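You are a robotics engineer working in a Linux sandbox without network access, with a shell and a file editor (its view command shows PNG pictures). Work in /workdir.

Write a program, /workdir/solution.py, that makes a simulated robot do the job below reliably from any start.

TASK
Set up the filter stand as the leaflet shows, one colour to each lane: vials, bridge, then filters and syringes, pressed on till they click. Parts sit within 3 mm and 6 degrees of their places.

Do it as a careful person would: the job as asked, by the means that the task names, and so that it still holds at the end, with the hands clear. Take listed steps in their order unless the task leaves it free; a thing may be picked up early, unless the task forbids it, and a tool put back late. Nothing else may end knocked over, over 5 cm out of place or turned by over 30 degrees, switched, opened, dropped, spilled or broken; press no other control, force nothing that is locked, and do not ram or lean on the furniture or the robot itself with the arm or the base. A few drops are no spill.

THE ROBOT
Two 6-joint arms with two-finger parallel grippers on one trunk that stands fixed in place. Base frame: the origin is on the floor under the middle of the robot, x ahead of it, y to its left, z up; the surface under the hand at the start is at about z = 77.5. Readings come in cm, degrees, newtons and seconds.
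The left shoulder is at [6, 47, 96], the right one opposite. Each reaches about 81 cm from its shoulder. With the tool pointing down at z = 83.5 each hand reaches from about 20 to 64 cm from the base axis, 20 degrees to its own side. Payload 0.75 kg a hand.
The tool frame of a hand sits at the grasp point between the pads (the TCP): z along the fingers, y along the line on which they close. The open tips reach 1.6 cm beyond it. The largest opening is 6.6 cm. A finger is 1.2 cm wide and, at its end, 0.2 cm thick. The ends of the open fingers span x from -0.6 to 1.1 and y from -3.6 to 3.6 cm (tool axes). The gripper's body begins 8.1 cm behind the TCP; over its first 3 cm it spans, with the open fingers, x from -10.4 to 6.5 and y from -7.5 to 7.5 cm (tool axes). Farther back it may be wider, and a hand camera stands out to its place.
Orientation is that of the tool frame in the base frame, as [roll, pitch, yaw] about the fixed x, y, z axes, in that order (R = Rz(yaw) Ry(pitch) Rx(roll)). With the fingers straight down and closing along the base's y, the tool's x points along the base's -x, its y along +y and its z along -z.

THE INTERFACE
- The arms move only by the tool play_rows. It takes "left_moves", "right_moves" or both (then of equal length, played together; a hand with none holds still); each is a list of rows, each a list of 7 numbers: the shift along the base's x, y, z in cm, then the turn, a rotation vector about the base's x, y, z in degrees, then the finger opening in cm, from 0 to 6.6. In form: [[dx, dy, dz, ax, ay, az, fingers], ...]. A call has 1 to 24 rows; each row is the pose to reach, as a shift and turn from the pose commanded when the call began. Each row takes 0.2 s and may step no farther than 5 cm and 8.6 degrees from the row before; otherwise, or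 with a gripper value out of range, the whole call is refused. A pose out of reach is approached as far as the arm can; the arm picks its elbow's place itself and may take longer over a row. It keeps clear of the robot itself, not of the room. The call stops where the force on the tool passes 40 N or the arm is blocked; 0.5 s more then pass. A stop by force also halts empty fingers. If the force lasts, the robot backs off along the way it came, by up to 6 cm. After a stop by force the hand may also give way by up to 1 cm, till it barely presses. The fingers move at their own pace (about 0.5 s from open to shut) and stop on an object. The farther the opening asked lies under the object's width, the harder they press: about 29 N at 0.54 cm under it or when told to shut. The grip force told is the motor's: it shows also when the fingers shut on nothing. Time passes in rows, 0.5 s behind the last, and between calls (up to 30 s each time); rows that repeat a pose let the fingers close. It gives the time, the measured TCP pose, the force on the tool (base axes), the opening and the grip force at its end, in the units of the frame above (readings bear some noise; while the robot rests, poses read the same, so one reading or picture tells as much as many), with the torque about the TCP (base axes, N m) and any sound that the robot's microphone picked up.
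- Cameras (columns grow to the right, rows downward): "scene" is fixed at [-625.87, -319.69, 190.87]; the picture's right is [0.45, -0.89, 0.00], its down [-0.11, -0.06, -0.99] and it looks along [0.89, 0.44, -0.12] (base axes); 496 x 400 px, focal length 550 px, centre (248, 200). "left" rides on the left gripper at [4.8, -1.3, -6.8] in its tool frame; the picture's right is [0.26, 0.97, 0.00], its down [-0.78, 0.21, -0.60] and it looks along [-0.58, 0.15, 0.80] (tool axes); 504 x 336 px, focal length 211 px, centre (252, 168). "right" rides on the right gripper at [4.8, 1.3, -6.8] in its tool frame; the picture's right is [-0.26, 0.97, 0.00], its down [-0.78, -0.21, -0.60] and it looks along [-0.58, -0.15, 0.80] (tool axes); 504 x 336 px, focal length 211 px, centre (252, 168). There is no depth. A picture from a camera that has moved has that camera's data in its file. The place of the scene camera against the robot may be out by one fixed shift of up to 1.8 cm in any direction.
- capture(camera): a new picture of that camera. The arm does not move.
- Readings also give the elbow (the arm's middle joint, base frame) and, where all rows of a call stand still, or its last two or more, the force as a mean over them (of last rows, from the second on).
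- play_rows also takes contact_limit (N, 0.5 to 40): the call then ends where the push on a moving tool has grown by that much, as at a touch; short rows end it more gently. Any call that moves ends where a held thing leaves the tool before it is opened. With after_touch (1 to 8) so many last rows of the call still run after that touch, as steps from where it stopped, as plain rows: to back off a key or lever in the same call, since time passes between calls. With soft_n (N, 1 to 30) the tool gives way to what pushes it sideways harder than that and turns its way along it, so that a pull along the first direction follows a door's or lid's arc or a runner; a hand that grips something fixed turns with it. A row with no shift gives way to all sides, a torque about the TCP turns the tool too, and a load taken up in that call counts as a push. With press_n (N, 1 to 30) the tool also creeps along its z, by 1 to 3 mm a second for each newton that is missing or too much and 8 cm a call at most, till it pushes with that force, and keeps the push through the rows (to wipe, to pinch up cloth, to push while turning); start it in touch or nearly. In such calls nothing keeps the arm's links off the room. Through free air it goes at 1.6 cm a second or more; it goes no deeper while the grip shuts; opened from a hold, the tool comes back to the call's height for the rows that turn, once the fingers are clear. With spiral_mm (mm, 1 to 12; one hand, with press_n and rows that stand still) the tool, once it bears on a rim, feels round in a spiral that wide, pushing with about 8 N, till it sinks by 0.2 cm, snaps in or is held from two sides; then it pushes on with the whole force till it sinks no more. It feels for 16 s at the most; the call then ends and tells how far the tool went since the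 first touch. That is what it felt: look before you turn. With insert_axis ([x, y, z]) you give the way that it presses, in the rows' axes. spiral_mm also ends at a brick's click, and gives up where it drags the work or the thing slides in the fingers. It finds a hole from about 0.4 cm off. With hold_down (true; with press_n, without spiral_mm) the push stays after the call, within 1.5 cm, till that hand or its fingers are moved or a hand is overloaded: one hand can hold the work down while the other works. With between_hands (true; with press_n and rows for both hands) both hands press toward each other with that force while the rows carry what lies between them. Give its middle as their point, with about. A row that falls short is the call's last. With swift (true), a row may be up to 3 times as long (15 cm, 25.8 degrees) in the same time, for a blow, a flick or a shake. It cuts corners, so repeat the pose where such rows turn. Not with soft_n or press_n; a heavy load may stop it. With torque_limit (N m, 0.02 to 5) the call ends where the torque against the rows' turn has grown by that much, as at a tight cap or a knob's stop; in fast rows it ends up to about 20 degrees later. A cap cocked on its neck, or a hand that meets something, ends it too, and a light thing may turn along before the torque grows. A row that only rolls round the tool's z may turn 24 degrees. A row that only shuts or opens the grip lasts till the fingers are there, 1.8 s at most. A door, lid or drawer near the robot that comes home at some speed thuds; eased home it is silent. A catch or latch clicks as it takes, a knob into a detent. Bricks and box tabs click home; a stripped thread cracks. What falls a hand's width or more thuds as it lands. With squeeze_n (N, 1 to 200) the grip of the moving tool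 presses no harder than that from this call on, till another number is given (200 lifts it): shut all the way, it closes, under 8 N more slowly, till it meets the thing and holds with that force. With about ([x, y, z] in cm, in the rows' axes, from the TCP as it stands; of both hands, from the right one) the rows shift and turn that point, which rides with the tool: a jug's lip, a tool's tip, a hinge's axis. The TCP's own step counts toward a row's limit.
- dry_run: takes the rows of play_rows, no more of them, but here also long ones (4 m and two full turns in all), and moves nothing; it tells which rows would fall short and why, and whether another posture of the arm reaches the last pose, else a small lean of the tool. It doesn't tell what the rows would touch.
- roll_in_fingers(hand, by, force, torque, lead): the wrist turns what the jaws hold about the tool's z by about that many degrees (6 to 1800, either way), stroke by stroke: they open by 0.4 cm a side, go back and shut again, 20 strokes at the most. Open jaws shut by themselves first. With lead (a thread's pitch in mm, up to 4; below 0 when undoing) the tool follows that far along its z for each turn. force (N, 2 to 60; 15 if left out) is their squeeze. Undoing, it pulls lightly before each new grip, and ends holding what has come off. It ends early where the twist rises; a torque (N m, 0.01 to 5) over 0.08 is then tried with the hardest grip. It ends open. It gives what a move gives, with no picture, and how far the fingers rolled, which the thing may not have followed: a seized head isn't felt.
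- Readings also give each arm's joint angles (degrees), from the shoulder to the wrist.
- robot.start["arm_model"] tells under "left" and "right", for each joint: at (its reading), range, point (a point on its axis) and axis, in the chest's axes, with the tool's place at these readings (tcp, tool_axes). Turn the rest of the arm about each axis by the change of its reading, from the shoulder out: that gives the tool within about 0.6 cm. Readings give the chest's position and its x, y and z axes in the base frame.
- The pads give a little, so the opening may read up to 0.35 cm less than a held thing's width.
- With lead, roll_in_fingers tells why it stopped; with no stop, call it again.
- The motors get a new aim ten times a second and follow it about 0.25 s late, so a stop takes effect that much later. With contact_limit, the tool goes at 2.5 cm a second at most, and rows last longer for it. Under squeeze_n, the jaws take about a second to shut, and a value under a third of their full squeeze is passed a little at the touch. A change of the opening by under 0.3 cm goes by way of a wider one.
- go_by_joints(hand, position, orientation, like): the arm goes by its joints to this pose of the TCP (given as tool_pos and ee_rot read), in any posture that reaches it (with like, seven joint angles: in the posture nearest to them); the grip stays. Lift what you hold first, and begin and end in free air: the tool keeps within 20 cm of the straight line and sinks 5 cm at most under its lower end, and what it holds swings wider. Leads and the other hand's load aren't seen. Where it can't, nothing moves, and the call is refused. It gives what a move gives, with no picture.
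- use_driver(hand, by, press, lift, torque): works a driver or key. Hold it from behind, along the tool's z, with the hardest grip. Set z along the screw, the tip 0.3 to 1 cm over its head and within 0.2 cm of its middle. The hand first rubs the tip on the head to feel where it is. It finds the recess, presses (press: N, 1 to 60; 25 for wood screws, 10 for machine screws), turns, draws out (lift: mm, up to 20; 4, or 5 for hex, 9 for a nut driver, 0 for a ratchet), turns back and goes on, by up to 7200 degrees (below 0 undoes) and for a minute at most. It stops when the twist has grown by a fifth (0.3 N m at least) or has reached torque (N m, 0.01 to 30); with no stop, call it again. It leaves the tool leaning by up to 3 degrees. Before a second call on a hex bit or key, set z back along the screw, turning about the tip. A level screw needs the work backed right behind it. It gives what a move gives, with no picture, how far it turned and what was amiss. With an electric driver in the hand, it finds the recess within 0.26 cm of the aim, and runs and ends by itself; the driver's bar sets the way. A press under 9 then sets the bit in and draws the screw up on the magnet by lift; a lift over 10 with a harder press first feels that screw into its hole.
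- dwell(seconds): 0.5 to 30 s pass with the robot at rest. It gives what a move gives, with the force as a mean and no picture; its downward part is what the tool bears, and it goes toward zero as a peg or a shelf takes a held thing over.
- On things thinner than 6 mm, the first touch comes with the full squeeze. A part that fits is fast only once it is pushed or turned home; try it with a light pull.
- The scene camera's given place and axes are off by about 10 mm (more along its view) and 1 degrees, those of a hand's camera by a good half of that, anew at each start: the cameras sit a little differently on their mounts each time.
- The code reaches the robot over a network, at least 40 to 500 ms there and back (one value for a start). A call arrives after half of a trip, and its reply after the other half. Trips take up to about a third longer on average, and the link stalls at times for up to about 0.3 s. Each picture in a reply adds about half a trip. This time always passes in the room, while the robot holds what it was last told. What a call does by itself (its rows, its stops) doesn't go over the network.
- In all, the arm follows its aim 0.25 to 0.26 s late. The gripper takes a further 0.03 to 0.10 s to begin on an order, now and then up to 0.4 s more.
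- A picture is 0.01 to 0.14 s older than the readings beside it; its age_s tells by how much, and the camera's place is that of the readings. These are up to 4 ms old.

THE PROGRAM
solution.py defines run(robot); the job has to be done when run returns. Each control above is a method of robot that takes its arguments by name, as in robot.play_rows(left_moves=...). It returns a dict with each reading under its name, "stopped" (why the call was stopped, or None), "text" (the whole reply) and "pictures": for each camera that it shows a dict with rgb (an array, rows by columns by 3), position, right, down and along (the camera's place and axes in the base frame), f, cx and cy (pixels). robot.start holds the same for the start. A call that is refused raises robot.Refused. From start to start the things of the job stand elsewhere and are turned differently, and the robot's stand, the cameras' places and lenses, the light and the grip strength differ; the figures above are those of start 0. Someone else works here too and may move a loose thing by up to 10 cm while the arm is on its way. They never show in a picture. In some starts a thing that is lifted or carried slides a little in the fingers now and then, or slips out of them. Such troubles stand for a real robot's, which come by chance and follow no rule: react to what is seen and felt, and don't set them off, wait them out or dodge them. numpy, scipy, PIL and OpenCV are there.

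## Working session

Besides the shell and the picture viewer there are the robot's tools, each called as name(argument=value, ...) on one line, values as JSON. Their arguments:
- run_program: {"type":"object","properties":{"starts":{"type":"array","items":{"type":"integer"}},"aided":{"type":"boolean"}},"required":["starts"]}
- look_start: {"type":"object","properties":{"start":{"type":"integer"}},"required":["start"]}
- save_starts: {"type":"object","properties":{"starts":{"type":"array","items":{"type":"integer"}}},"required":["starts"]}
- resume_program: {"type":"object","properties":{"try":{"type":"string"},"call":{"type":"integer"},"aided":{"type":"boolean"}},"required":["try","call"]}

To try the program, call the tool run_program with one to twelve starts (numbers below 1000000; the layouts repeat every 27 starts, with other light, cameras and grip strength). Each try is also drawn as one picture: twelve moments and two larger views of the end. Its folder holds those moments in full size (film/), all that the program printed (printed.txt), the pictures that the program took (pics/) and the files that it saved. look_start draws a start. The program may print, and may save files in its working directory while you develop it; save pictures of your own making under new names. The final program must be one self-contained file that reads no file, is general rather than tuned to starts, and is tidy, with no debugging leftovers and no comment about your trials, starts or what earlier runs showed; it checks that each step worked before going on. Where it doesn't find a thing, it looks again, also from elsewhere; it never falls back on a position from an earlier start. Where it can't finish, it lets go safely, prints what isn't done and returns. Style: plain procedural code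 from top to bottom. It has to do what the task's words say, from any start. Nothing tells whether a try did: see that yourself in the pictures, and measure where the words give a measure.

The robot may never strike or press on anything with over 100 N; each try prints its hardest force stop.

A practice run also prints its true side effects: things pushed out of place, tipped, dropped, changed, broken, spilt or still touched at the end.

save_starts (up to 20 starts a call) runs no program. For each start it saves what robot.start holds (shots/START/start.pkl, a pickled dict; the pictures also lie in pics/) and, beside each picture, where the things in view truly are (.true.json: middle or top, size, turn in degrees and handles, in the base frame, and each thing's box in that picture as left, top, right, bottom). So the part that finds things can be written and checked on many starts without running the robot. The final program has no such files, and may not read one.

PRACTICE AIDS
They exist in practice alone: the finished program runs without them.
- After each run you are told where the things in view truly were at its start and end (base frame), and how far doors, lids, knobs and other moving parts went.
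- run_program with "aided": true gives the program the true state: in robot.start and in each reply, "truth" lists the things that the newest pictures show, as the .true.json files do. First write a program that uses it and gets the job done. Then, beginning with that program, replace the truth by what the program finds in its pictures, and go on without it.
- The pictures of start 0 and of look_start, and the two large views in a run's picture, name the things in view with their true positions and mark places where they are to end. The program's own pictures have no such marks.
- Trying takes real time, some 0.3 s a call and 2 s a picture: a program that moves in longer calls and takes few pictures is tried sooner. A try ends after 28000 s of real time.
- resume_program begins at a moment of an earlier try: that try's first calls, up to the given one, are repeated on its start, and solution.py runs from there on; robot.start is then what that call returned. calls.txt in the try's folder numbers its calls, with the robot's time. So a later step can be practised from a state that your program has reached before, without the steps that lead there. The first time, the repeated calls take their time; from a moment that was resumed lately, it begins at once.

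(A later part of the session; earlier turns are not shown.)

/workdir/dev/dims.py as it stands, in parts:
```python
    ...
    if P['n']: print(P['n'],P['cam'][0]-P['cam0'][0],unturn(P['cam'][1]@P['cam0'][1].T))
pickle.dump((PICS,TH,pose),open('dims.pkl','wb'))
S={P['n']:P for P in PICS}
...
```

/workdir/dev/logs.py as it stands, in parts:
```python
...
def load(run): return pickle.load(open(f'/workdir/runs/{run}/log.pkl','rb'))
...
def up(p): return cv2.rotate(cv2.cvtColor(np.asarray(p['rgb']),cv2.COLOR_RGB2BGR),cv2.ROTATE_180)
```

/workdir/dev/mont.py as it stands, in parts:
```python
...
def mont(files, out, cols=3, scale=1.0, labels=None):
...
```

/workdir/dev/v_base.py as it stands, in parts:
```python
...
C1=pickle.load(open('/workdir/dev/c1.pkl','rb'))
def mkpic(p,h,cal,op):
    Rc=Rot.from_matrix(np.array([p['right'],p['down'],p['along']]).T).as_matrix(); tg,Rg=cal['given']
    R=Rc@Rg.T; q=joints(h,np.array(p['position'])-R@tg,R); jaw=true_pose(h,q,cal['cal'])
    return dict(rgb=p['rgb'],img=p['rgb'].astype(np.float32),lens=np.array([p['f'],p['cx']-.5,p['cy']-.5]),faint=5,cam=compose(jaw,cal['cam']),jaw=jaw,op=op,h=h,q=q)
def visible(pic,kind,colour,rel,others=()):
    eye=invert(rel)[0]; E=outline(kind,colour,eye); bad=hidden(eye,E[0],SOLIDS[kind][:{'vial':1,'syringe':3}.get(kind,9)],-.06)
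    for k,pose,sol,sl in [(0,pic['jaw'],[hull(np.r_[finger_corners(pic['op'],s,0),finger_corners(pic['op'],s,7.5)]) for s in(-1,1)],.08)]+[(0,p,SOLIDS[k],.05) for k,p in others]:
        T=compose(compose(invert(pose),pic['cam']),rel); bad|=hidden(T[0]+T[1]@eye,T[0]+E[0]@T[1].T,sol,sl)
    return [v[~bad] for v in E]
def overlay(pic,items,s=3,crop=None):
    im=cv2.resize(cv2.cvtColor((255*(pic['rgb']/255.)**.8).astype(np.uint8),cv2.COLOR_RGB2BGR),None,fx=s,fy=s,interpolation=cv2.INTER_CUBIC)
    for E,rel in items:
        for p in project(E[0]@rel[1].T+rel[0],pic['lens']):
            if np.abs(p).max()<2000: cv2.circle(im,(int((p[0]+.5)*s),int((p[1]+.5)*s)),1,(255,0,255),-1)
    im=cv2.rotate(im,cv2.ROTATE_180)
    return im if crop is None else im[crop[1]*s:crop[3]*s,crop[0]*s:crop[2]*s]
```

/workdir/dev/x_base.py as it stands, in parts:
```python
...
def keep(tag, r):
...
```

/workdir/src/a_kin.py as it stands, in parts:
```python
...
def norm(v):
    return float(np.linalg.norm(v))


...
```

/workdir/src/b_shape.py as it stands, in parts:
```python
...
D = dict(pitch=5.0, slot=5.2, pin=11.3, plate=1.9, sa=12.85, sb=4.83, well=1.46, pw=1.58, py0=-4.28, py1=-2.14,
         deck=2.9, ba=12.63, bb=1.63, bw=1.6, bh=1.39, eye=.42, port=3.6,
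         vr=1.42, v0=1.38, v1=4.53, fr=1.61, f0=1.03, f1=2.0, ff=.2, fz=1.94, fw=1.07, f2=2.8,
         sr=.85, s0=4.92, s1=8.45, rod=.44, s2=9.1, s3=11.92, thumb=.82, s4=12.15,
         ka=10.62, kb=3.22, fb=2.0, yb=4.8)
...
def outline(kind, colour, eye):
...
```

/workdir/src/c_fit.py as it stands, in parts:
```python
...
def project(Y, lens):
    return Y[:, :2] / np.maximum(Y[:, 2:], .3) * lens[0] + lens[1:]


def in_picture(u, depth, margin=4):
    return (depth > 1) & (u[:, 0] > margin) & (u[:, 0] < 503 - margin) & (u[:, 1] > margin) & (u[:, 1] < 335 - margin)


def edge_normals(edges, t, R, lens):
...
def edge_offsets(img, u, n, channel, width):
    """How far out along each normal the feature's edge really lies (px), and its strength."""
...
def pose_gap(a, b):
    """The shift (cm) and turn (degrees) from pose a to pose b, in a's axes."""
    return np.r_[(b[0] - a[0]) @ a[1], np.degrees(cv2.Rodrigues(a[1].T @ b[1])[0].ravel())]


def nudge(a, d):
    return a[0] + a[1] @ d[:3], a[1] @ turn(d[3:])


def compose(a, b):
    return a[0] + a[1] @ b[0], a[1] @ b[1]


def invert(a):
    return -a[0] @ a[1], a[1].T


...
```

```bash
cd /workdir && cat dev/ffit.py dev/c1.py dev/layouts.py dev/show.py dev/ov.py dev/logs.py dev/mont.py; ls shots/5 shots/5/pics; python3 -c "
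import json
d=json.load(open('shots/5/pics/000_right.true.json')) if __import__('os').path.exists('shots/5/pics/000_right.true.json') else None
print(json.dumps(d)[:3000])"
```

```text
import sys; sys.path.insert(0,'/workdir/dev')
from ba import *
K=np.array([211.1,251.5,167.5,0])
def mount(h):
    rv={'left':[-31.16,-23.97,72.46],'right':[-25.70,-33.38,100.82]}[h]
    return Rot.from_rotvec(rv,degrees=True).as_matrix(), np.array([4.75,-1.27*SIDE[h],-6.8])
F0=dict(xa=-.25,xb=.8,zt=1.6,y0=0.02,ka=.36,sa=.06,kb=.36,tb=.35,yb=.08)
def fmodel(g,op,h,c):
    S=[]
    for s in(-1,1):
        y=s*(op/2+g['y0']); A=np.array([g['xa'],y,g['zt']]); B=np.array([g['xb'],y,g['zt']]); B2=B+[0,s*g['yb'],0]
        if op>2.5:
            S.append(seg(A,A+5.5*np.array([-g['ka'],s*g['sa'],-1]),24,[.3,s,0],5))
            S.append(seg(A,B,8,[0,s,-1],5))
        S.append(seg(B2,B2+4.2*np.array([g['kb'],s*g['tb'],-1]),24,[-1,0,-.2] ,5))
    return cat(S)
def search(img,m,R,c):
    P,T,I,kind=m; g=cv2.GaussianBlur(np.log(img.mean(2)+10),(0,0),1.); best=(-1e9,None)
    u=proj(P,R,c,K); t=proj(P+.01*T,R,c,K)-u; i=proj(P+.01*I,R,c,K)-u
    n=np.c_[t[:,1],-t[:,0]]; n/=np.linalg.norm(n,axis=1,keepdims=True); n*=-np.sign((n*i).sum(1))[:,None]
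    for dz in np.arange(-1.5,1.6,.3):
      for dx in np.arange(-1.5,1.6,.12):
        C=c+np.array([[dx,dy,dz] for dy in np.arange(-1.5,1.6,.12)])@R.T
        Y=(P[None]-C[:,None])@R; u=(Y[...,:2]/Y[...,2:]*K[0]+K[1:3]).astype(np.float32)
        a=(u+3*n).astype(np.float32); b=(u-3*n).astype(np.float32)
        d=np.clip(cv2.remap(g,a[...,0],a[...,1],1,borderMode=1)-cv2.remap(g,b[...,0],b[...,1],1,borderMode=1),-.5,.5).mean(1)
        if d.max()>best[0]: best=(d.max(),C[d.argmax()])
    return best
if __name__=='__main__':
    cams=[]
    for run in('006_start1','006_start5'):
        L=load(run)
        for h in SIDE:
            V=[(p['rgb'].astype(np.float32),r['last'][h+'_opening']) for hh,p,r in pics(L,'fingers') if hh==h]
            V.append((np.mean([p['rgb'] for hh,p,r in pics(L,'cal') if hh==h],0).astype(np.float32),6.6))
            cams.append(dict(h=h,V=V,name=run))
    for s in range(2,29):
        st=pickle.load(open(f'/workdir/shots/{s}/start.pkl','rb'))
        if s!=5:
          for h in SIDE: cams.append(dict(h=h,V=[(st['pictures'][h]['rgb'].astype(np.float32),6.6)],name=str(s)))
    par=dict(F0)
    if len(sys.argv)>1: par=pickle.load(open('/workdir/dev/ffit.pkl','rb'))[1]
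    else: cams=cams[:4]
    for c in cams:
        c['R'],c['c']=mount(c['h']); sc,c['c']=search(c['V'][0][0],fmodel(par,6.6,c['h'],c['c']),c['R'],c['c']); c['sc']=sc
    for it,W in enumerate([10,10,8,8,6,6,5,4,3,3,2,2,2,1.5,1.5,1.5]):
        free=list(par); H=np.eye(len(free))*1; gr=np.zeros(len(free)); keep=[]; rs=[]; sig=W*.3
        for c in cams:
            Jp=[];Jg=[];r=[]
            for img,op in c['V']:
                m=fmodel(par,op,c['h'],c['c']); e,n,ok=measure(img,m,c['R'],c['c'],K,W,4); e=e[ok];n=n[ok]
                res=lambda P,R,cc:((proj(P[ok],R,cc,K)-e)*n).sum(1)
                r0=res(m[0],c['R'],c['c']); r.append(r0)
                Jp.append(np.array([(res(m[0],*pert(c['R'],c['c'],d))-r0)/1e-5 for d in np.eye(6)*1e-5]).T)
                Jg.append(np.array([(res(fmodel({**par,k:par[k]+1e-4},op,c['h'],c['c'])[0],c['R'],c['c'])-r0)/1e-4 for k in free]).T)
            Jp=np.vstack(Jp);Jg=np.vstack(Jg);r0=np.concatenate(r); w=1/(1+(r0/sig)**2)**2/.4**2; c['rms']=np.median(abs(r0)); rs.append(r0); c['n']=(abs(r0)<.6).sum()
            R0,c0=mount(c['h']); x0=np.r_[Rot.from_matrix(c['R']@R0.T).as_rotvec(),c['c']-c0]; Pr=np.diag(1/np.array([.01]*3+[.5]*3)**2); c['x']=x0*([57.3]*3+[1]*3)
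            A=np.linalg.inv(Jp.T@(Jp*w[:,None])+Pr); B=Jp.T@(Jg*w[:,None]); a=Jp.T@(w*r0)+Pr@x0; c['sd']=np.sqrt(np.diag(A))*([57.3]*3+[1]*3)
            H+=Jg.T@(Jg*w[:,None])-B.T@A@B; gr+=Jg.T@(w*r0)-B.T@A@a; keep.append((A,B,a))
        dg=-np.linalg.solve(H,gr)
        for k,x in zip(free,dg): par[k]+=x
        for c,(A,B,a) in zip(cams,keep): c['R'],c['c']=pert(c['R'],c['c'],-A@(a+B@dg))
    print(np.median(abs(np.concatenate(rs))),{k:round(float(x),3) for k,x in par.items()})
    for c in cams[:20]: print(c['name'],c['h'],'%.2f %.2f'%(c['sc'],c['rms']),c['n'],c['x'],c['sd'])
    print(np.mean([c['x'] for c in cams],0),np.std([c['x'] for c in cams],0),np.abs([c['x'] for c in cams]).max(0), min(c['n'] for c in cams))
    pickle.dump((None,par),open('/workdir/dev/ffit.pkl','wb'))
    mont([draw(dict(rgb=(255*(c['V'][i][0]/255)**.6).astype(np.uint8),R=c['R'],c=c['c'],K=K),fmodel(par,c['V'][i][1],c['h'],c['c']),2) for c,i in((cams[0],0),(cams[0],2),(cams[1],3),(cams[3],5))],'/workdir/view/a.png',2,1)
import sys; sys.path.insert(0,'/workdir/dev')
import pickle, numpy as np
from scipy.optimize import least_squares
import base as B
exec(open('/workdir/src/a_kin.py').read())
np.set_printoptions(precision=3, suppress=True, linewidth=200)
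V,par=pickle.load(open('/workdir/dev/ba.pkl','rb'))
FX={('006_start1','left'):[ 0.211,0.171,-0.353,-0.084,0.144,0.297],('006_start1','right'):[-0.021,0.276,-0.226,-0.199,-0.523,1.297],('006_start5','left'):[0.276,-0.16,-0.501,-0.391,0.47,-0.237],('006_start5','right'):[0.122,-0.589,-0.077,-0.712,-0.011,0.278]}
SIG=np.r_[[2.5]*6,[.01,.7,.7,.5,.5,.2],[.6,.6,.4],[.12]*3,[.4]*3]
out={}
for (run,h),x in FX.items():
    rv={'left':[-31.16,-23.97,72.46],'right':[-25.70,-33.38,100.82]}[h]
    Rm0=turn(rv); tm0=np.array([4.75,-1.27*SIDE[h],-6.8]); Rm=turn(x[:3])@Rm0; tm=tm0+x[3:]
    W=[v for v in V if v['run']==run and v['h']==h and v['rms']<.2]
    M=[(B.pose(v['last'],h)[1].T@v['R0'],B.pose(v['last'],h)[1].T@(v['c0']-B.pose(v['last'],h)[0])) for v in W]
    Rg=Rot.from_matrix([m[0] for m in M]).mean().as_matrix(); tg=np.median([m[1] for m in M],0)
    for v in W:
        R=v['R0']@Rg.T; v['q']=joints(h,v['c0']-R@tg,R)
    def res(c,raw=False):
        o=[]
        for v in W:
            p,R=true_pose(h,v['q'],c); o.append(np.r_[p+R@tm-v['c'],unturn(R@Rm@v['R'].T)])
        if raw: return np.array(o)
        return np.r_[(np.array(o)/[.04,.04,.04,.1,.1,.1]).ravel(),c/SIG]
    c=least_squares(res,np.zeros(21)).x
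    print(run,h,res(c,True).std(0),c)
    if run=='006_start5' and h=='right':
        for v,r in zip(W,res(c,True)): print(v['q'],r)
    out[run,h]=dict(cal=c,cam=(tm,Rm),given=(tg,Rg))
pickle.dump(out,open('/workdir/dev/c1.pkl','wb'))
import json, numpy as np
def things(s):
    out={}
    for c in ('scene','left','right'):
        for x in json.load(open(f'/workdir/shots/{s}/pics/000_{c}.true.json'))['things']:
            out[(x['name'],tuple(x['centre']))]=x
    return list(out.values())
if __name__=='__main__':
    SL=np.array([6,47]);SR=np.array([6,-47])
    for s in range(27):
        t=things(s)
        st=[x for x in t if x['name']=='filter stand'][0]
        u=np.array([np.cos(np.radians(st['yaw'])),np.sin(np.radians(st['yaw']))])
        lanes=[np.array(st['centre'][:2])+u*k*4.4 for k in(-1.5,-.5,.5,1.5)]
        def d(ps,S): 
            v=[np.linalg.norm(np.array(p[:2])-S) for p in ps]
            return '%2.0f-%2.0f'%(min(v),max(v)) if v else '  -  '
        g=lambda n:[x['centre'] for x in t if x['name']==n]
        print('%2d'%s,'lanes L',d(lanes,SL),'R',d(lanes,SR),'| vial L',d(g('collecting vial'),SL),len(g('collecting vial')),'| bridge L',d(g('port bridge'),SL),'R',d(g('port bridge'),SR),'| filt L',d(g('disc filter'),SL),'R',d(g('disc filter'),SR),'| syr L',d(g('sample syringe'),SL),'R',d(g('sample syringe'),SR), 'dyaw',(([x for x in t if x['name']=='port bridge'][0]['yaw']-st['yaw'])+180)%360-180, [(x['centre'],x['size'],x['yaw']) for x in t if x['name'] in('monitor','vial tray')])
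import sys; sys.path.insert(0,'/workdir/dev')
from logs import *
import glob
run=glob.glob('/workdir/runs/'+sys.argv[1]+'*')[0].split('/')[-1]
L=load(run); P=[(t,h,p,r['G']['n']) for t,r in L[1:] if 'left_tool_pos' not in r for h,p in r.get('pictures',{}).items()]
cols=int(sys.argv[2]); sc=float(sys.argv[3])
if len(sys.argv)>4: P=[x for x in P if str(x[3]) in sys.argv[4].split(',')]
crop=[int(v) for v in sys.argv[5].split(',')] if len(sys.argv)>5 else [0,0,504,336]
mont([up(p)[crop[1]:crop[3],crop[0]:crop[2]] for t,h,p,n in P],'/workdir/view/a.png',cols,sc,[f'{n} {h} {t}' for t,h,p,n in P])
import sys,glob,os; sys.path.insert(0,'/workdir/dev')
from logs import *
run=glob.glob('/workdir/runs/'+sys.argv[1]+'*')[0]
L=load(run.split('/')[-1]); ims=[];lab=[]
for t,r in L[1:]:
    if 'left_tool_pos' not in r and (len(sys.argv)<5 or str(r['G']['n']) in sys.argv[4].split(',')):
        f=run+'/o%03d.png'%r['G']['n']
        for h,p in r['pictures'].items():
            ims.append(cv2.imread(f) if os.path.exists(f) else cv2.resize(up(p),None,fx=2,fy=2,interpolation=cv2.INTER_CUBIC)); lab.append(f"{r['G']['n']} {h} {t}")
mont(ims,'/workdir/view/a.png',int(sys.argv[2]),float(sys.argv[3]),lab)
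import sys,pickle,cv2,numpy as np
sys.path.insert(0,'/workdir/dev')
from mont import mont
def load(run): return pickle.load(open(f'/workdir/runs/{run}/log.pkl','rb'))
def pics(L,tag=None):
    out=[]
    for t,r in L:
        if (tag is None or t==tag) and 'left_tool_pos' not in r:
            for h,p in r.get('pictures',{}).items(): out.append((h,p,r))
    return out
def up(p): return cv2.rotate(cv2.cvtColor(np.asarray(p['rgb']),cv2.COLOR_RGB2BGR),cv2.ROTATE_180)
import sys, cv2, numpy as np
def mont(files, out, cols=3, scale=1.0, labels=None):
    ims=[]
    for i,f in enumerate(files):
        im=cv2.imread(f) if isinstance(f,str) else f
        if scale!=1: im=cv2.resize(im,None,fx=scale,fy=scale,interpolation=cv2.INTER_CUBIC if scale>1 else cv2.INTER_AREA)
        im=im.copy()
        lab=labels[i] if labels else (f[-32:] if isinstance(f,str) else str(i))
        cv2.putText(im,lab,(3,12),cv2.FONT_HERSHEY_SIMPLEX,0.42,(255,0,255),1)
        ims.append(im)
    h=max(i.shape[0] for i in ims); w=max(i.shape[1] for i in ims)
    rows=(len(ims)+cols-1)//cols
    M=np.zeros((rows*h,cols*w,3),np.uint8)
    for k,im in enumerate(ims):
        M[k//cols*h:k//cols*h+im.shape[0],k%cols*w:k%cols*w+im.shape[1]]=im
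    cv2.imwrite(out,M)
if __name__=='__main__':
    mont(sys.argv[4:],sys.argv[1],int(sys.argv[2]),float(sys.argv[3]))
shots/5:
pics
start.pkl

shots/5/pics:
000_left.json
000_left.png
000_left.true.json
000_right.json
000_right.png
000_right.true.json
000_scene.json
000_scene.png
000_scene.true.json
{"time_s": 0.0, "things": [{"name": "filter stand", "centre": [45.5, -2.0, 82.5], "size": [26.0, 10.0, 10.1], "yaw": -97.0, "tilt": 0, "foot_top_z": [77.5, 87.6], "box": [310, 66, 457, 134]}, {"name": "port bridge", "centre": [32.3, -7.4, 79.3], "size": [25.2, 3.2, 3.6], "yaw": -90.0, "tilt": 0, "foot_top_z": [77.5, 81.1], "box": [275, 0, 436, 66]}, {"name": "collecting vial", "centre": [52.8, 30.3, 80.3], "size": [2.8, 2.8, 5.7], "yaw": -63.0, "tilt": 0, "foot_top_z": [77.5, 83.2]}, {"name": "collecting vial", "centre": [34.7, 14.3, 80.3], "size": [2.8, 2.8, 5.7], "yaw": -115.0, "tilt": 0, "foot_top_z": [77.5, 83.2], "box": [465, 3, 504, 26]}, {"name": "disc filter", "centre": [37.8, -32.5, 79.9], "size": [3.3, 3.3, 2.8], "yaw": -127.0, "tilt": 0, "foot_top_z": [78.5, 81.3], "box": [209, 96, 227, 115]}, {"name": "sample syringe", "centre": [52.3, -45.8, 84.4], "size": [2.6, 2.6, 12.2], "yaw": -97.0, "tilt": 0, "foot_top_z": [78.3, 90.5], "box": [165, 184, 184, 218]}, {"name": "disc filter", "centre": [31.6, -40.9, 79.9], "size": [3.3, 3.3, 2.8], "yaw": -127.0, "tilt": 0, "foot_top_z": [78.5, 81.3], "box": [150, 72, 171, 93]}, {"name": "sample syringe", "centre": [52.9, -40.7, 84.4], "size": [2.6, 2.6, 12.2], "yaw": -97.0, "tilt": 0, "foot_top_z": [78.3, 90.5], "box": [192, 181, 207, 215]}, {"name": "disc filter", "centre": [40.9, -28.4, 79.9], "size": [3.3, 3.3, 2.8], "yaw": -127.0, "tilt": 0, "foot_top_z": [78.5, 81.3], "box": [235, 106, 252, 124]}, {"name": "sample syringe",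 "centre": [54.3, -30.4, 84.4], "size": [2.6, 2.6, 12.2], "yaw": -97.0, "tilt": 0, "foot_top_z": [78.3, 90.5], "box": [245, 176, 258, 208]}, {"name": "disc filter", "centre": [34.7, -36.7, 79.9], "size": [3.3, 3.3, 2.8], "yaw": -127.0, "tilt": 0, "foot_top_z": [78.5, 81.3], "box": [180, 84, 200, 104]}, {"name": "sample syringe", "centre": [53.6, -35.5, 84.4], "size": [2.6, 2.6, 12.2], "yaw": -97.0, "tilt": 0, "foot_top_z": [78.3, 90.5], "box": [219, 179, 232, 212]}, {"name": "filter block", "centre": [36.2, -34.6, 78.5], "size": [21.2, 6.4, 2.0], "yaw": -127.0, "tilt": 0, "foot_top_z": [77.5, 79.5], "box": [142, 56, 263, 134]}, {"name": "vial tray", "centre": [44.0, 22.0, 78.1], "size": [14.0, 14.0, 1.2], "yaw": -90.0, "tilt": 0, "foot_top_z": [77.5, 78.7], "box": [456, 23, 504, 99]}, {"name": "syringe block", "centre": [53.3, -38.1, 79.9], "size": [21.2, 6.4, 4.8], "yaw": -97.0, "tilt": 0, "foot_top_z": [77.5, 82.3], "box": [170, 155, 264, 199]}]}
```

```bash
cd /workdir && cat dev/stiff.py; cat runs/013_start5/printed.txt | tail -50; cat runs/012_start5/calls.txt | tail -25; python3 dev/layouts.py
```

```text
from v_base import *
def pose(r, h):
    return np.array(r[h + '_tool_pos'], float), Rot.from_euler('xyz', r[h + '_ee_rot'], degrees=True).as_matrix()
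for run,lo in(('011_start5',56),('012_start5',0),('013_start5',0),('007_start1',0)):
    L=load(run); h='right'; Dq=[];T=[]
    for t,r in L[1:]:
        if 'left_tool_pos' not in r or r['G']['n']<lo: continue
        q=np.array(r[h+'_joint angles'])[[0,1,3,4,5,6]]; qq=joints(h,*pose(r,h)); qc=joints(h,*r['G'][h]['cmd'])
        J=jacobian(h,q); J[:3]*=57.3/100
        Dq.append(qq-qc); T.append(J.T@np.r_[r[h+'_wrist_force'],r[h+'_wrist_torque']])
        if run=='012_start5': print(r['G']['n'],'dq',Dq[-1],'tau',T[-1])
    Dq=np.array(Dq);T=np.array(T); print(run,len(T))
    for j in range(6):
        A=np.c_[T[:,j],np.ones(len(T))]; x=np.linalg.lstsq(A,Dq[:,j],rcond=None)[0]
        print('  j',j,'K %.1f c %.2f rms %.2f'%(57.3/x[0],x[1],(A@x-Dq[:,j]).std()),'tau range',np.percentile(T[:,j],[3,50,97]))
92  settled 3 [ 0.01 -0.01 -0.07] [-0.19 -0.19 -0.03]
0.45 3.4    in bridge [2.24 0.28 3.71] ('filter', [45.6, -4.1, 89.6], -55.0, 2) None [-3.9, -3.9, 7.1]
0.45 2.9    in bridge [2.27 0.39 3.04] ('filter', [45.7, -4.2, 88.9], -55.0, 2) None [2.9, 3.1, 7.7]
0.45 2.4    in bridge [2.11 0.57 3.02] ('filter', [45.9, -4.0, 88.9], -55.0, 3) None [5.6, 6.5, 13.6]
99  settled 2 [-0.02 -0.03  0.05] [-0.16  0.08 -0.  ]
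0.35 3.4    in bridge [2.33 0.32 3.58] ('filter', [45.6, -4.2, 89.4], -55.0, 3) None [4.1, 2.8, 6.0]
0.35 2.9    in bridge [2.25 0.28 3.05] ('filter', [45.6, -4.1, 88.9], -55.0, 2) None [-2.3, -3.5, 3.8]
0.35 2.4    in bridge [2.16 0.44 3.03] ('filter', [45.7, -4.1, 88.9], -55.0, 3) None [5.7, 6.1, 14.3]
108  settled 3 [-0.05 -0.06 -0.  ] [-0.04  0.05 -0.1 ]
0.28 3.4    in bridge [2.35 0.25 3.69] ('filter', [45.6, -4.2, 89.6], -55.0, 2) None [1.7, 2.6, 8.3]
0.28 2.9    in bridge [2.4  0.37 3.13] ('filter', [45.7, -4.3, 89.0], -56.0, 2) None [3.8, 3.6, 5.1]
0.28 2.4    in bridge [2.33 0.43 3.05] ('filter', [45.7, -4.2, 88.9], -55.0, 3) None [-6.7, -10.8, 5.5]
117  settled 3 [-0.04 -0.05 -0.01] [-0.08  0.11  0.1 ]
0.21 3.4    in bridge [2.45 0.2  3.72] ('filter', [45.5, -4.3, 89.6], -55.0, 2) None [2.6, 2.4, 9.3]
0.21 2.9    in bridge [2.19 0.19 3.29] ('filter', [45.5, -4.1, 89.1], -55.0, 2) None [3.8, 4.4, 5.9]
0.21 2.4    in bridge [2.17 0.26 3.  ] ('filter', [45.6, -4.1, 88.9], -55.0, 3) None [-0.5, -1.6, 9.2]
126  settled 3 [ 0.07 -0.06  0.01] [-0.12 -0.01 -0.15]
0.14 3.4    in bridge [2.49 0.17 3.7 ] ('filter', [45.5, -4.4, 89.6], -55.0, 3) None [-0.4, -0.8, 9.0]
0.14 2.9    in bridge [2.29 0.19 3.7 ] ('filter', [45.5, -4.2, 89.6], -55.0, 3) None [2.4, 3.5, 12.1]
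0.14 2.4    in bridge [2.24 0.22 3.04] ('filter', [45.5, -4.1, 88.9], -55.0, 3) None [-2.9, -4.4, 4.1]
Traceback (most recent call last):
  File "solution.py", line 517, in run
    print(repr(r['heard']))
               ~^^^^^^^^^
KeyError: 'heard'
84 120.1 s play_rows
85 120.2 s capture
86 123.3 s play_rows
87 123.4 s capture
88 124.8 s play_rows
89 126.0 s play_rows
90 126.9 s play_rows
91 127.9 s play_rows
92 128.9 s play_rows
93 129.9 s play_rows
94 130.9 s play_rows
95 131.0 s capture
96 132.6 s play_rows
97 133.8 s play_rows
98 135.4 s play_rows
99 135.5 s capture
100 136.7 s play_rows
101 138.5 s play_rows
102 138.6 s capture
103 140.8 s play_rows
104 143.8 s play_rows
105 147.4 s play_rows
106 151.6 s play_rows
107 151.7 s capture
108 151.8 s capture
 0 lanes L 57-67 R 77-87 | vial L 23-48 4 | bridge L 34-34 R 72-72 | filt L 53-68 R 45-53 | syr L 68-75 R 51-65 dyaw 91.0 []
 1 lanes L 63-72 R 61-70 | vial L 33-81 4 | bridge L 61-61 R 56-56 | filt L 80-91 R 34-45 | syr L 89-97 R 49-60 dyaw -180.0 [([49.0, 27.0, 78.1], [14.0, 14.0, 1.2], -90.0)]
 2 lanes L 63-74 R 69-74 | vial L 41-65 3 | bridge L 42-42 R 69-69 | filt L 78-89 R 33-44 | syr L 84-99 R 54-55 dyaw 158.0 [([49.0, 27.0, 78.1], [14.0, 14.0, 1.2], -90.0)]
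 3 lanes L 45-47 R 75-88 | vial L 40-64 4 | bridge L 25-25 R 87-87 | filt L 51-67 R 49-56 | syr L 66-74 R 56-70 dyaw -144.0 []
 4 lanes L 55-65 R 67-75 | vial L 40-66 4 | bridge L 57-57 R 56-56 | filt L 76-91 R 43-48 | syr L 97-97 R 59-59 dyaw -9.0 [([59.4, -61.6, 95.5], [36.0, 19.0, 36.0], -102.0), ([54.0, 32.0, 78.1], [14.0, 14.0, 1.2], -90.0)]
 5 lanes L 59-68 R 55-65 | vial L 44-50 2 | bridge L 60-60 R 48-48 | filt L 83-92 R 26-40 | syr L 91-104 R 46-51 dyaw 7.0 [([44.0, 22.0, 78.1], [14.0, 14.0, 1.2], -90.0)]
 6 lanes L 59-60 R 78-90 | vial L 25-55 4 | bridge L 48-48 R 74-74 | filt L 57-72 R 45-53 | syr L 81-86 R 61-61 dyaw 17.0 [([54.4, -46.6, 95.5], [36.0, 19.0, 36.0], -102.0)]
 7 lanes L 59-72 R 69-71 | vial L 36-54 3 | bridge L 58-58 R 58-58 | filt L 77-87 R 38-40 | syr L 90-95 R 64-65 dyaw 142.0 [([54.4, -66.6, 95.5], [36.0, 19.0, 36.0], -102.0)]
 8 lanes L 67-76 R 54-64 | vial L 65-65 1 | bridge L 64-64 R 41-41 | filt L 89-102 R 34-40 | syr L 94-110 R 53-55 dyaw -158.0 [([49.4, -76.6, 95.5], [36.0, 19.0, 36.0], -102.0), ([44.0, 17.0, 78.1], [14.0, 14.0, 1.2], -90.0)]
 9 lanes L 46-52 R 76-87 | vial L 27-66 4 | bridge L 37-37 R 72-72 | filt L 54-66 R 41-56 | syr L 62-73 R 55-67 dyaw 166.0 []
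10 lanes L 43-48 R 78-90 | vial L 24-55 3 | bridge L 41-41 R 68-68 | filt L 58-62 R 57-61 | syr L   -   R   -   dyaw -175.0 [([49.4, -41.6, 95.5], [36.0, 19.0, 36.0], -102.0), ([44.0, 52.0, 78.1], [14.0, 14.0, 1.2], -90.0)]
11 lanes L 68-78 R 59-68 | vial L 41-60 3 | bridge L 64-64 R 44-44 | filt L 80-94 R 41-47 | syr L 92-101 R 55-64 dyaw 81.0 [([49.0, 27.0, 78.1], [14.0, 14.0, 1.2], -90.0)]
12 lanes L 63-71 R 66-76 | vial L 36-59 4 | bridge L 61-61 R 54-54 | filt L 90-95 R 45-47 | syr L 98-98 R 62-62 dyaw -6.0 [([54.4, -66.6, 95.5], [36.0, 19.0, 36.0], -102.0), ([49.4, 26.5, 78.1], [14.0, 14.0, 1.2], -95.0)]
13 lanes L 59-69 R 63-71 | vial L 48-59 3 | bridge L 68-68 R 47-47 | filt L 79-92 R 44-52 | syr L 91-96 R 57-69 dyaw -18.0 [([59.4, -61.6, 95.5], [36.0, 19.0, 36.0], -102.0)]
14 lanes L 64-74 R 65-72 | vial L 36-49 4 | bridge L 57-57 R 52-52 | filt L 75-79 R 35-39 | syr L 85-97 R 49-56 dyaw -28.0 [([54.4, -66.6, 95.5], [36.0, 19.0, 36.0], -102.0), ([55.1, 25.2, 78.1], [14.0, 14.0, 1.2], -91.0)]
15 lanes L 69-74 R 62-73 | vial L 29-57 4 | bridge L 56-56 R 60-60 | filt L 79-92 R 37-45 | syr L 88-101 R 55-58 dyaw 7.0 []
16 lanes L 63-74 R 64-71 | vial L 40-58 4 | bridge L 63-63 R 57-57 | filt L 86-97 R 40-49 | syr L 90-104 R 63-64 dyaw -3.0 []
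17 lanes L 47-54 R 77-88 | vial L 24-64 4 | bridge L 38-38 R 76-76 | filt L 57-71 R 44-55 | syr L 65-80 R 62-64 dyaw -174.0 []
18 lanes L 40-47 R 77-88 | vial L 38-57 4 | bridge L 27-27 R 91-91 | filt L 54-69 R 44-53 | syr L   -   R   -   dyaw -5.0 [([49.4, -41.6, 95.5], [36.0, 19.0, 36.0], -102.0)]
19 lanes L 65-76 R 59-66 | vial L 43-74 4 | bridge L 61-61 R 55-55 | filt L 86-100 R 35-40 | syr L 96-103 R 49-59 dyaw -19.0 [([49.0, 22.0, 78.1], [14.0, 14.0, 1.2], -90.0)]
20 lanes L 59-68 R 50-61 | vial L 35-77 4 | bridge L 51-51 R 53-53 | filt L 84-96 R 20-30 | syr L 90-106 R 44-49 dyaw 20.0 [([44.0, 17.0, 78.1], [14.0, 14.0, 1.2], -90.0)]
21 lanes L 44-51 R 77-88 | vial L 20-64 4 | bridge L 35-35 R 74-74 | filt L 55-67 R 46-59 | syr L 62-74 R 57-66 dyaw -34.0 []
22 lanes L 61-73 R 61-67 | vial L 35-59 2 | bridge L 49-49 R 58-58 | filt L 76-88 R 33-45 | syr L 86-95 R 52-55 dyaw 108.0 [([46.5, 26.2, 78.1], [14.0, 14.0, 1.2], -97.0), ([54.4, -61.6, 95.5], [36.0, 19.0, 36.0], -102.0)]
23 lanes L 60-69 R 57-67 | vial L 24-65 4 | bridge L 56-56 R 51-51 | filt L 83-93 R 26-27 | syr L 85-101 R 46-49 dyaw 3.0 [([44.0, 22.0, 78.1], [14.0, 14.0, 1.2], -90.0), ([49.4, -71.6, 95.5], [36.0, 19.0, 36.0], -102.0)]
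24 lanes L 56-61 R 81-92 | vial L 25-48 3 | bridge L 44-44 R 76-76 | filt L 66-74 R 46-61 | syr L 73-87 R 64-67 dyaw 5.0 [([54.4, -46.6, 95.5], [36.0, 19.0, 36.0], -102.0)]
25 lanes L 54-66 R 72-78 | vial L 31-43 4 | bridge L 48-48 R 64-64 | filt L 65-81 R 35-44 | syr L 80-94 R 61-64 dyaw -26.0 []
26 lanes L 55-68 R 79-86 | vial L 23-45 4 | bridge L 38-38 R 81-81 | filt L 60-71 R 50-63 | syr L 65-77 R 58-68 dyaw 92.0 []
```

```bash
cd /workdir && python3 dev/show.py 012 2 4 95,99,102,107 190,110,330,220
```

```text
(no output)
```

View /workdir/view/a.png

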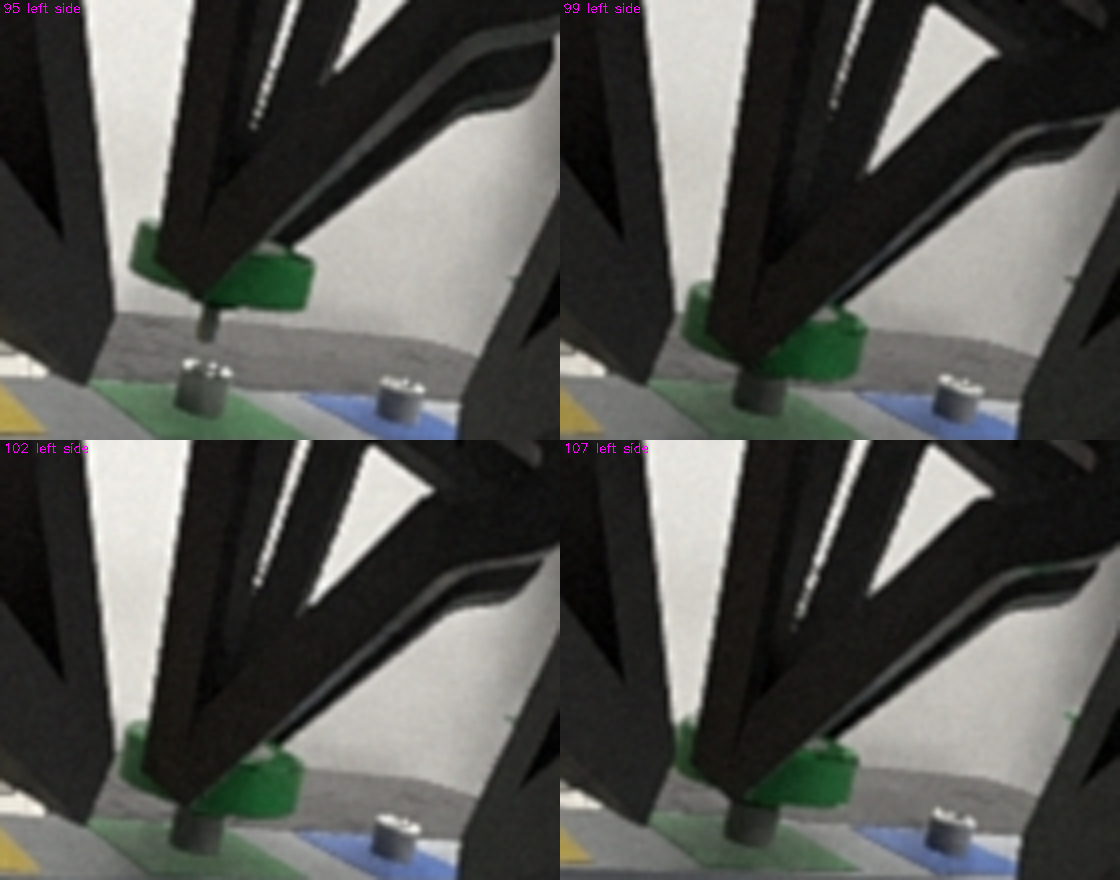

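```bash
cd /workdir && python3 dev/ov.py 011 2 0.7 73,79,82,85
```

```text
(no output)
```

View /workdir/view/a.png

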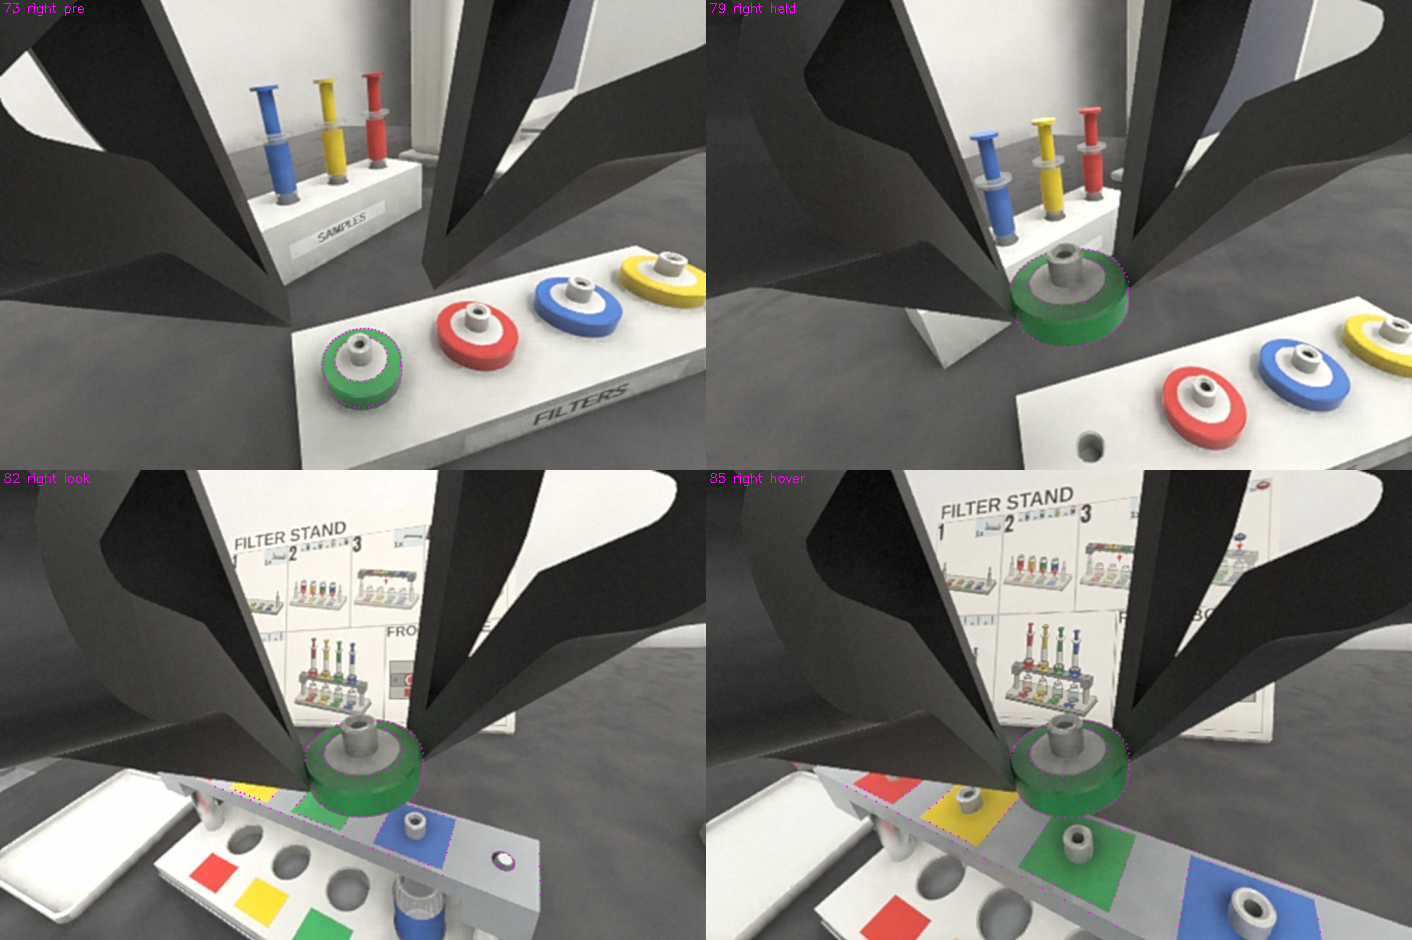

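```bash
cd /workdir && cat > dev/z1.py <<'EOF'
from v_base import *
L=load('011_start5'); S={r['G']['n']:r for t,r in L if 'left_tool_pos' not in r}
ims=[]
for n,c in ((79,(205,165,315,255)),(85,(205,165,315,255)),(73,(215,215,360,305))):
    im=up(S[n]['pictures']['right'])[c[1]:c[3],c[0]:c[2]]; ims.append(cv2.resize((255*(im/255.)**.7).astype(np.uint8),None,fx=6,fy=6,interpolation=cv2.INTER_CUBIC)[:,:700])
im=up(S[87]['pictures']['left'])[100:190,205:315]; ims.append(cv2.resize((255*(im/255.)**.7).astype(np.uint8),None,fx=6,fy=6,interpolation=cv2.INTER_CUBIC))
mont(ims,'/workdir/view/a.png',2)
EOF
cd dev && python3 z1.py
```

```text
(no output)
```

View /workdir/view/a.png

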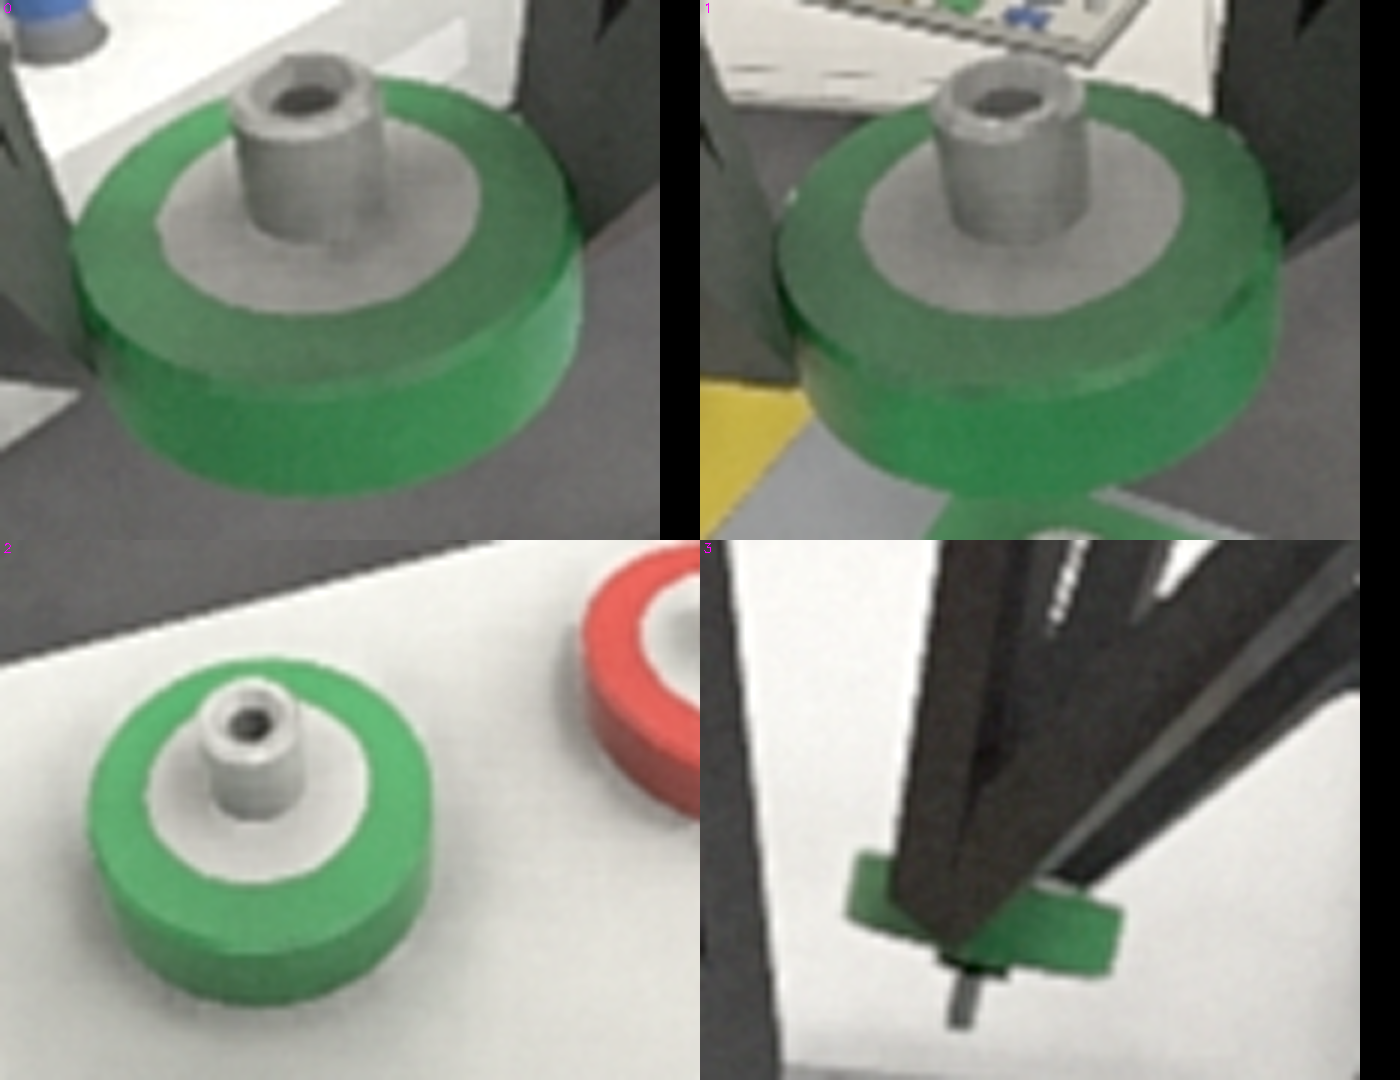

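```bash
cd /workdir && cat > dev/z2.py <<'EOF'
from v_base import *
from scipy.optimize import least_squares
PICS,TH,pose=pickle.load(open('dims.pkl','rb'))
V=[]
for P in PICS:
    for i,t in enumerate(TH):
        if t[0]=='filter':
            rel=compose(invert(P['cam']),pose[i]); u=project(rel[0][None],P['lens'])
            if norm(rel[0])<22 and in_picture(u,rel[0][2:],25)[0]: V.append([P,t[1],rel,.3])
for run in('011_start5','012_start5'):
  for t,r in load(run)[1:]:
    if 'left_tool_pos' not in r and 'right' in r['pictures'] and r['G']['n'] in(79,82,85,108):
        P=mkpic(r['pictures']['right'],'right',C1['006_start5','right'],3.16); H=load('011_start5')[-1][1]['G']['hold']
        V.append([P,2,compose(invert(P['cam']),compose(P['jaw'],H)),1.5])
print(len(V))
D.update(fr=1.65,ff=.08,f0=1.0,f1=1.9,fz=1.9,fw=1.05,bo=0.,bi=0.)
def run(names):
  r0=[v[2] for v in V]
  for W in (4,3,3,2,2,2,1.5,1.5,1.5,1.5):
    N=len(names); H=np.eye(N)*1e-1; g=np.zeros(N); keep=[]; rs=[]
    for v,p0 in zip(V,r0):
        P,c,rel,st_=v; E=visible(P,'filter',c,rel)
        if len(E[0])<25: keep.append(None); rs.append([9]); continue
        X,u,n=edge_normals(E,*rel,P['lens']); off,st=edge_offsets(P['img'],u,n,E[3],W); ok=st>5
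        inner=np.hypot(*E[0][:,:2].T)<1.3; off=off-np.where(inner,D['bi'],D['bo'])
        w=ok/(1+(off/(.3*W))**2)**2/.3**2; rs.append(off); eye=invert(rel)[0]; E0=outline('filter',c,eye)[0]
        idx=((E0[None]-E[0][:,None])**2).sum(2).argmin(1); J=np.zeros((len(u),N)); f=lambda Y:((project(Y,P['lens'])-u)*n).sum(1)/1e-4
        for k,name in enumerate(names):
            if name=='bo': J[:,k]=~inner
            elif name=='bi': J[:,k]=inner
            else:
                D[name]+=1e-4; E1=outline('filter',c,eye)[0]; D[name]-=1e-4
                if len(E1)==len(E0): J[:,k]=f(E1[idx]@rel[1].T+rel[0])
        Jp=np.array([f(E[0]@nudge(rel,d)[1].T+nudge(rel,d)[0]) for d in np.eye(6)*1e-4]).T
        Pr=np.diag(1/np.array([.3]*3+[st_,st_,.01])**2) if st_>1 else np.diag(1/np.array([.04,.04,.3,st_,st_,.01])**2)
        A=np.linalg.inv(Jp.T@(Jp*w[:,None])+Pr); B=Jp.T@(J*w[:,None]); a=Jp.T@(w*off)-Pr@pose_gap(p0,rel)
        H+=J.T@(J*w[:,None])-B.T@A@B; g+=J.T@(w*off)-B.T@A@a; keep.append((A,B,a))
    d=np.linalg.solve(H,g)
    for k,name in enumerate(names): D[name]+=d[k]
    for v,k in zip(V,keep):
        if k: v[2]=nudge(v[2],k[0]@(k[2]-k[1]@d))
  print({k:round(float(D[k]),3) for k in names},np.sqrt(np.diag(np.linalg.inv(H))),'med',np.median(np.abs(np.concatenate(rs))),[round(float(np.median(np.abs(r))),2) for r in rs[-4:]])
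  print('  shift',np.mean([pose_gap(p0,v[2]) for v,p0 in zip(V[:-4],r0)],0))
  for v in V[-4:]: J=compose(compose(invert(v[0]['jaw']),v[0]['cam']),v[2]); print('   ',J[0],J[1][:,2])
  out=[v[2] for v in V]
  for v,p in zip(V,r0): v[2]=p
  return out
run(['f0','fw','ff','fz']); o=run(['f0','fw','ff','fz','bo','bi']); 
ims=[overlay(V[k][0],[(visible(V[k][0],'filter',2,o[k]),o[k])],6,(205,165,315,255)) for k in(-4,-1)]
mont(ims,'/workdir/view/a.png',2)
run(['fr','f0','fw','ff','fz','bo','bi'])
EOF
cd dev && python3 z2.py
```

```text
30
{'f0': 0.837, 'fw': 1.068, 'ff': 0.349, 'fz': 1.792} [0.012 0.002 0.012 0.007] med 0.21126744896173477 [0.49, 0.4, 0.37, 0.36]
  shift [ 0.013 -0.002 -0.024  0.001  0.019  0.   ]
    [1.042 0.014 2.272] [-0.436  0.006 -0.9  ]
    [1.058 0.035 2.268] [-0.427 -0.029 -0.904]
    [1.065 0.047 2.268] [-0.426 -0.03  -0.904]
    [1.066 0.03  2.21 ] [-0.467 -0.    -0.884]
{'f0': 0.849, 'fw': 1.021, 'ff': 0.218, 'fz': 1.797, 'bo': -0.585, 'bi': -0.58} [0.015 0.005 0.014 0.008 0.035 0.063] med 0.1787277146840358 [0.17, 0.23, 0.16, 0.21]
  shift [-0.     0.003  0.004  0.006  0.009 -0.   ]
    [1.062 0.02  2.276] [-0.441  0.002 -0.897]
    [1.073 0.033 2.28 ] [-0.445 -0.009 -0.896]
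    [1.066 0.036 2.31 ] [-0.441 -0.016 -0.897]
    [1.102 0.033 2.204] [-0.47  -0.015 -0.883]
{'fr': 1.65, 'f0': 0.845, 'fw': 1.017, 'ff': 0.223, 'fz': 1.796, 'bo': -0.601, 'bi': -0.597} [0.007 0.017 0.006 0.015 0.009 0.096 0.073] med 0.1791245421985369 [0.18, 0.25, 0.19, 0.21]
  shift [-0.     0.004  0.008  0.011 -0.001 -0.   ]
    [1.065 0.008 2.262] [-0.441  0.009 -0.897]
    [1.048 0.014 2.32 ] [-0.438 -0.007 -0.899]
    [1.063 0.028 2.298] [-0.438 -0.01  -0.899]
    [1.112 0.04  2.181] [-0.473 -0.015 -0.881]
```

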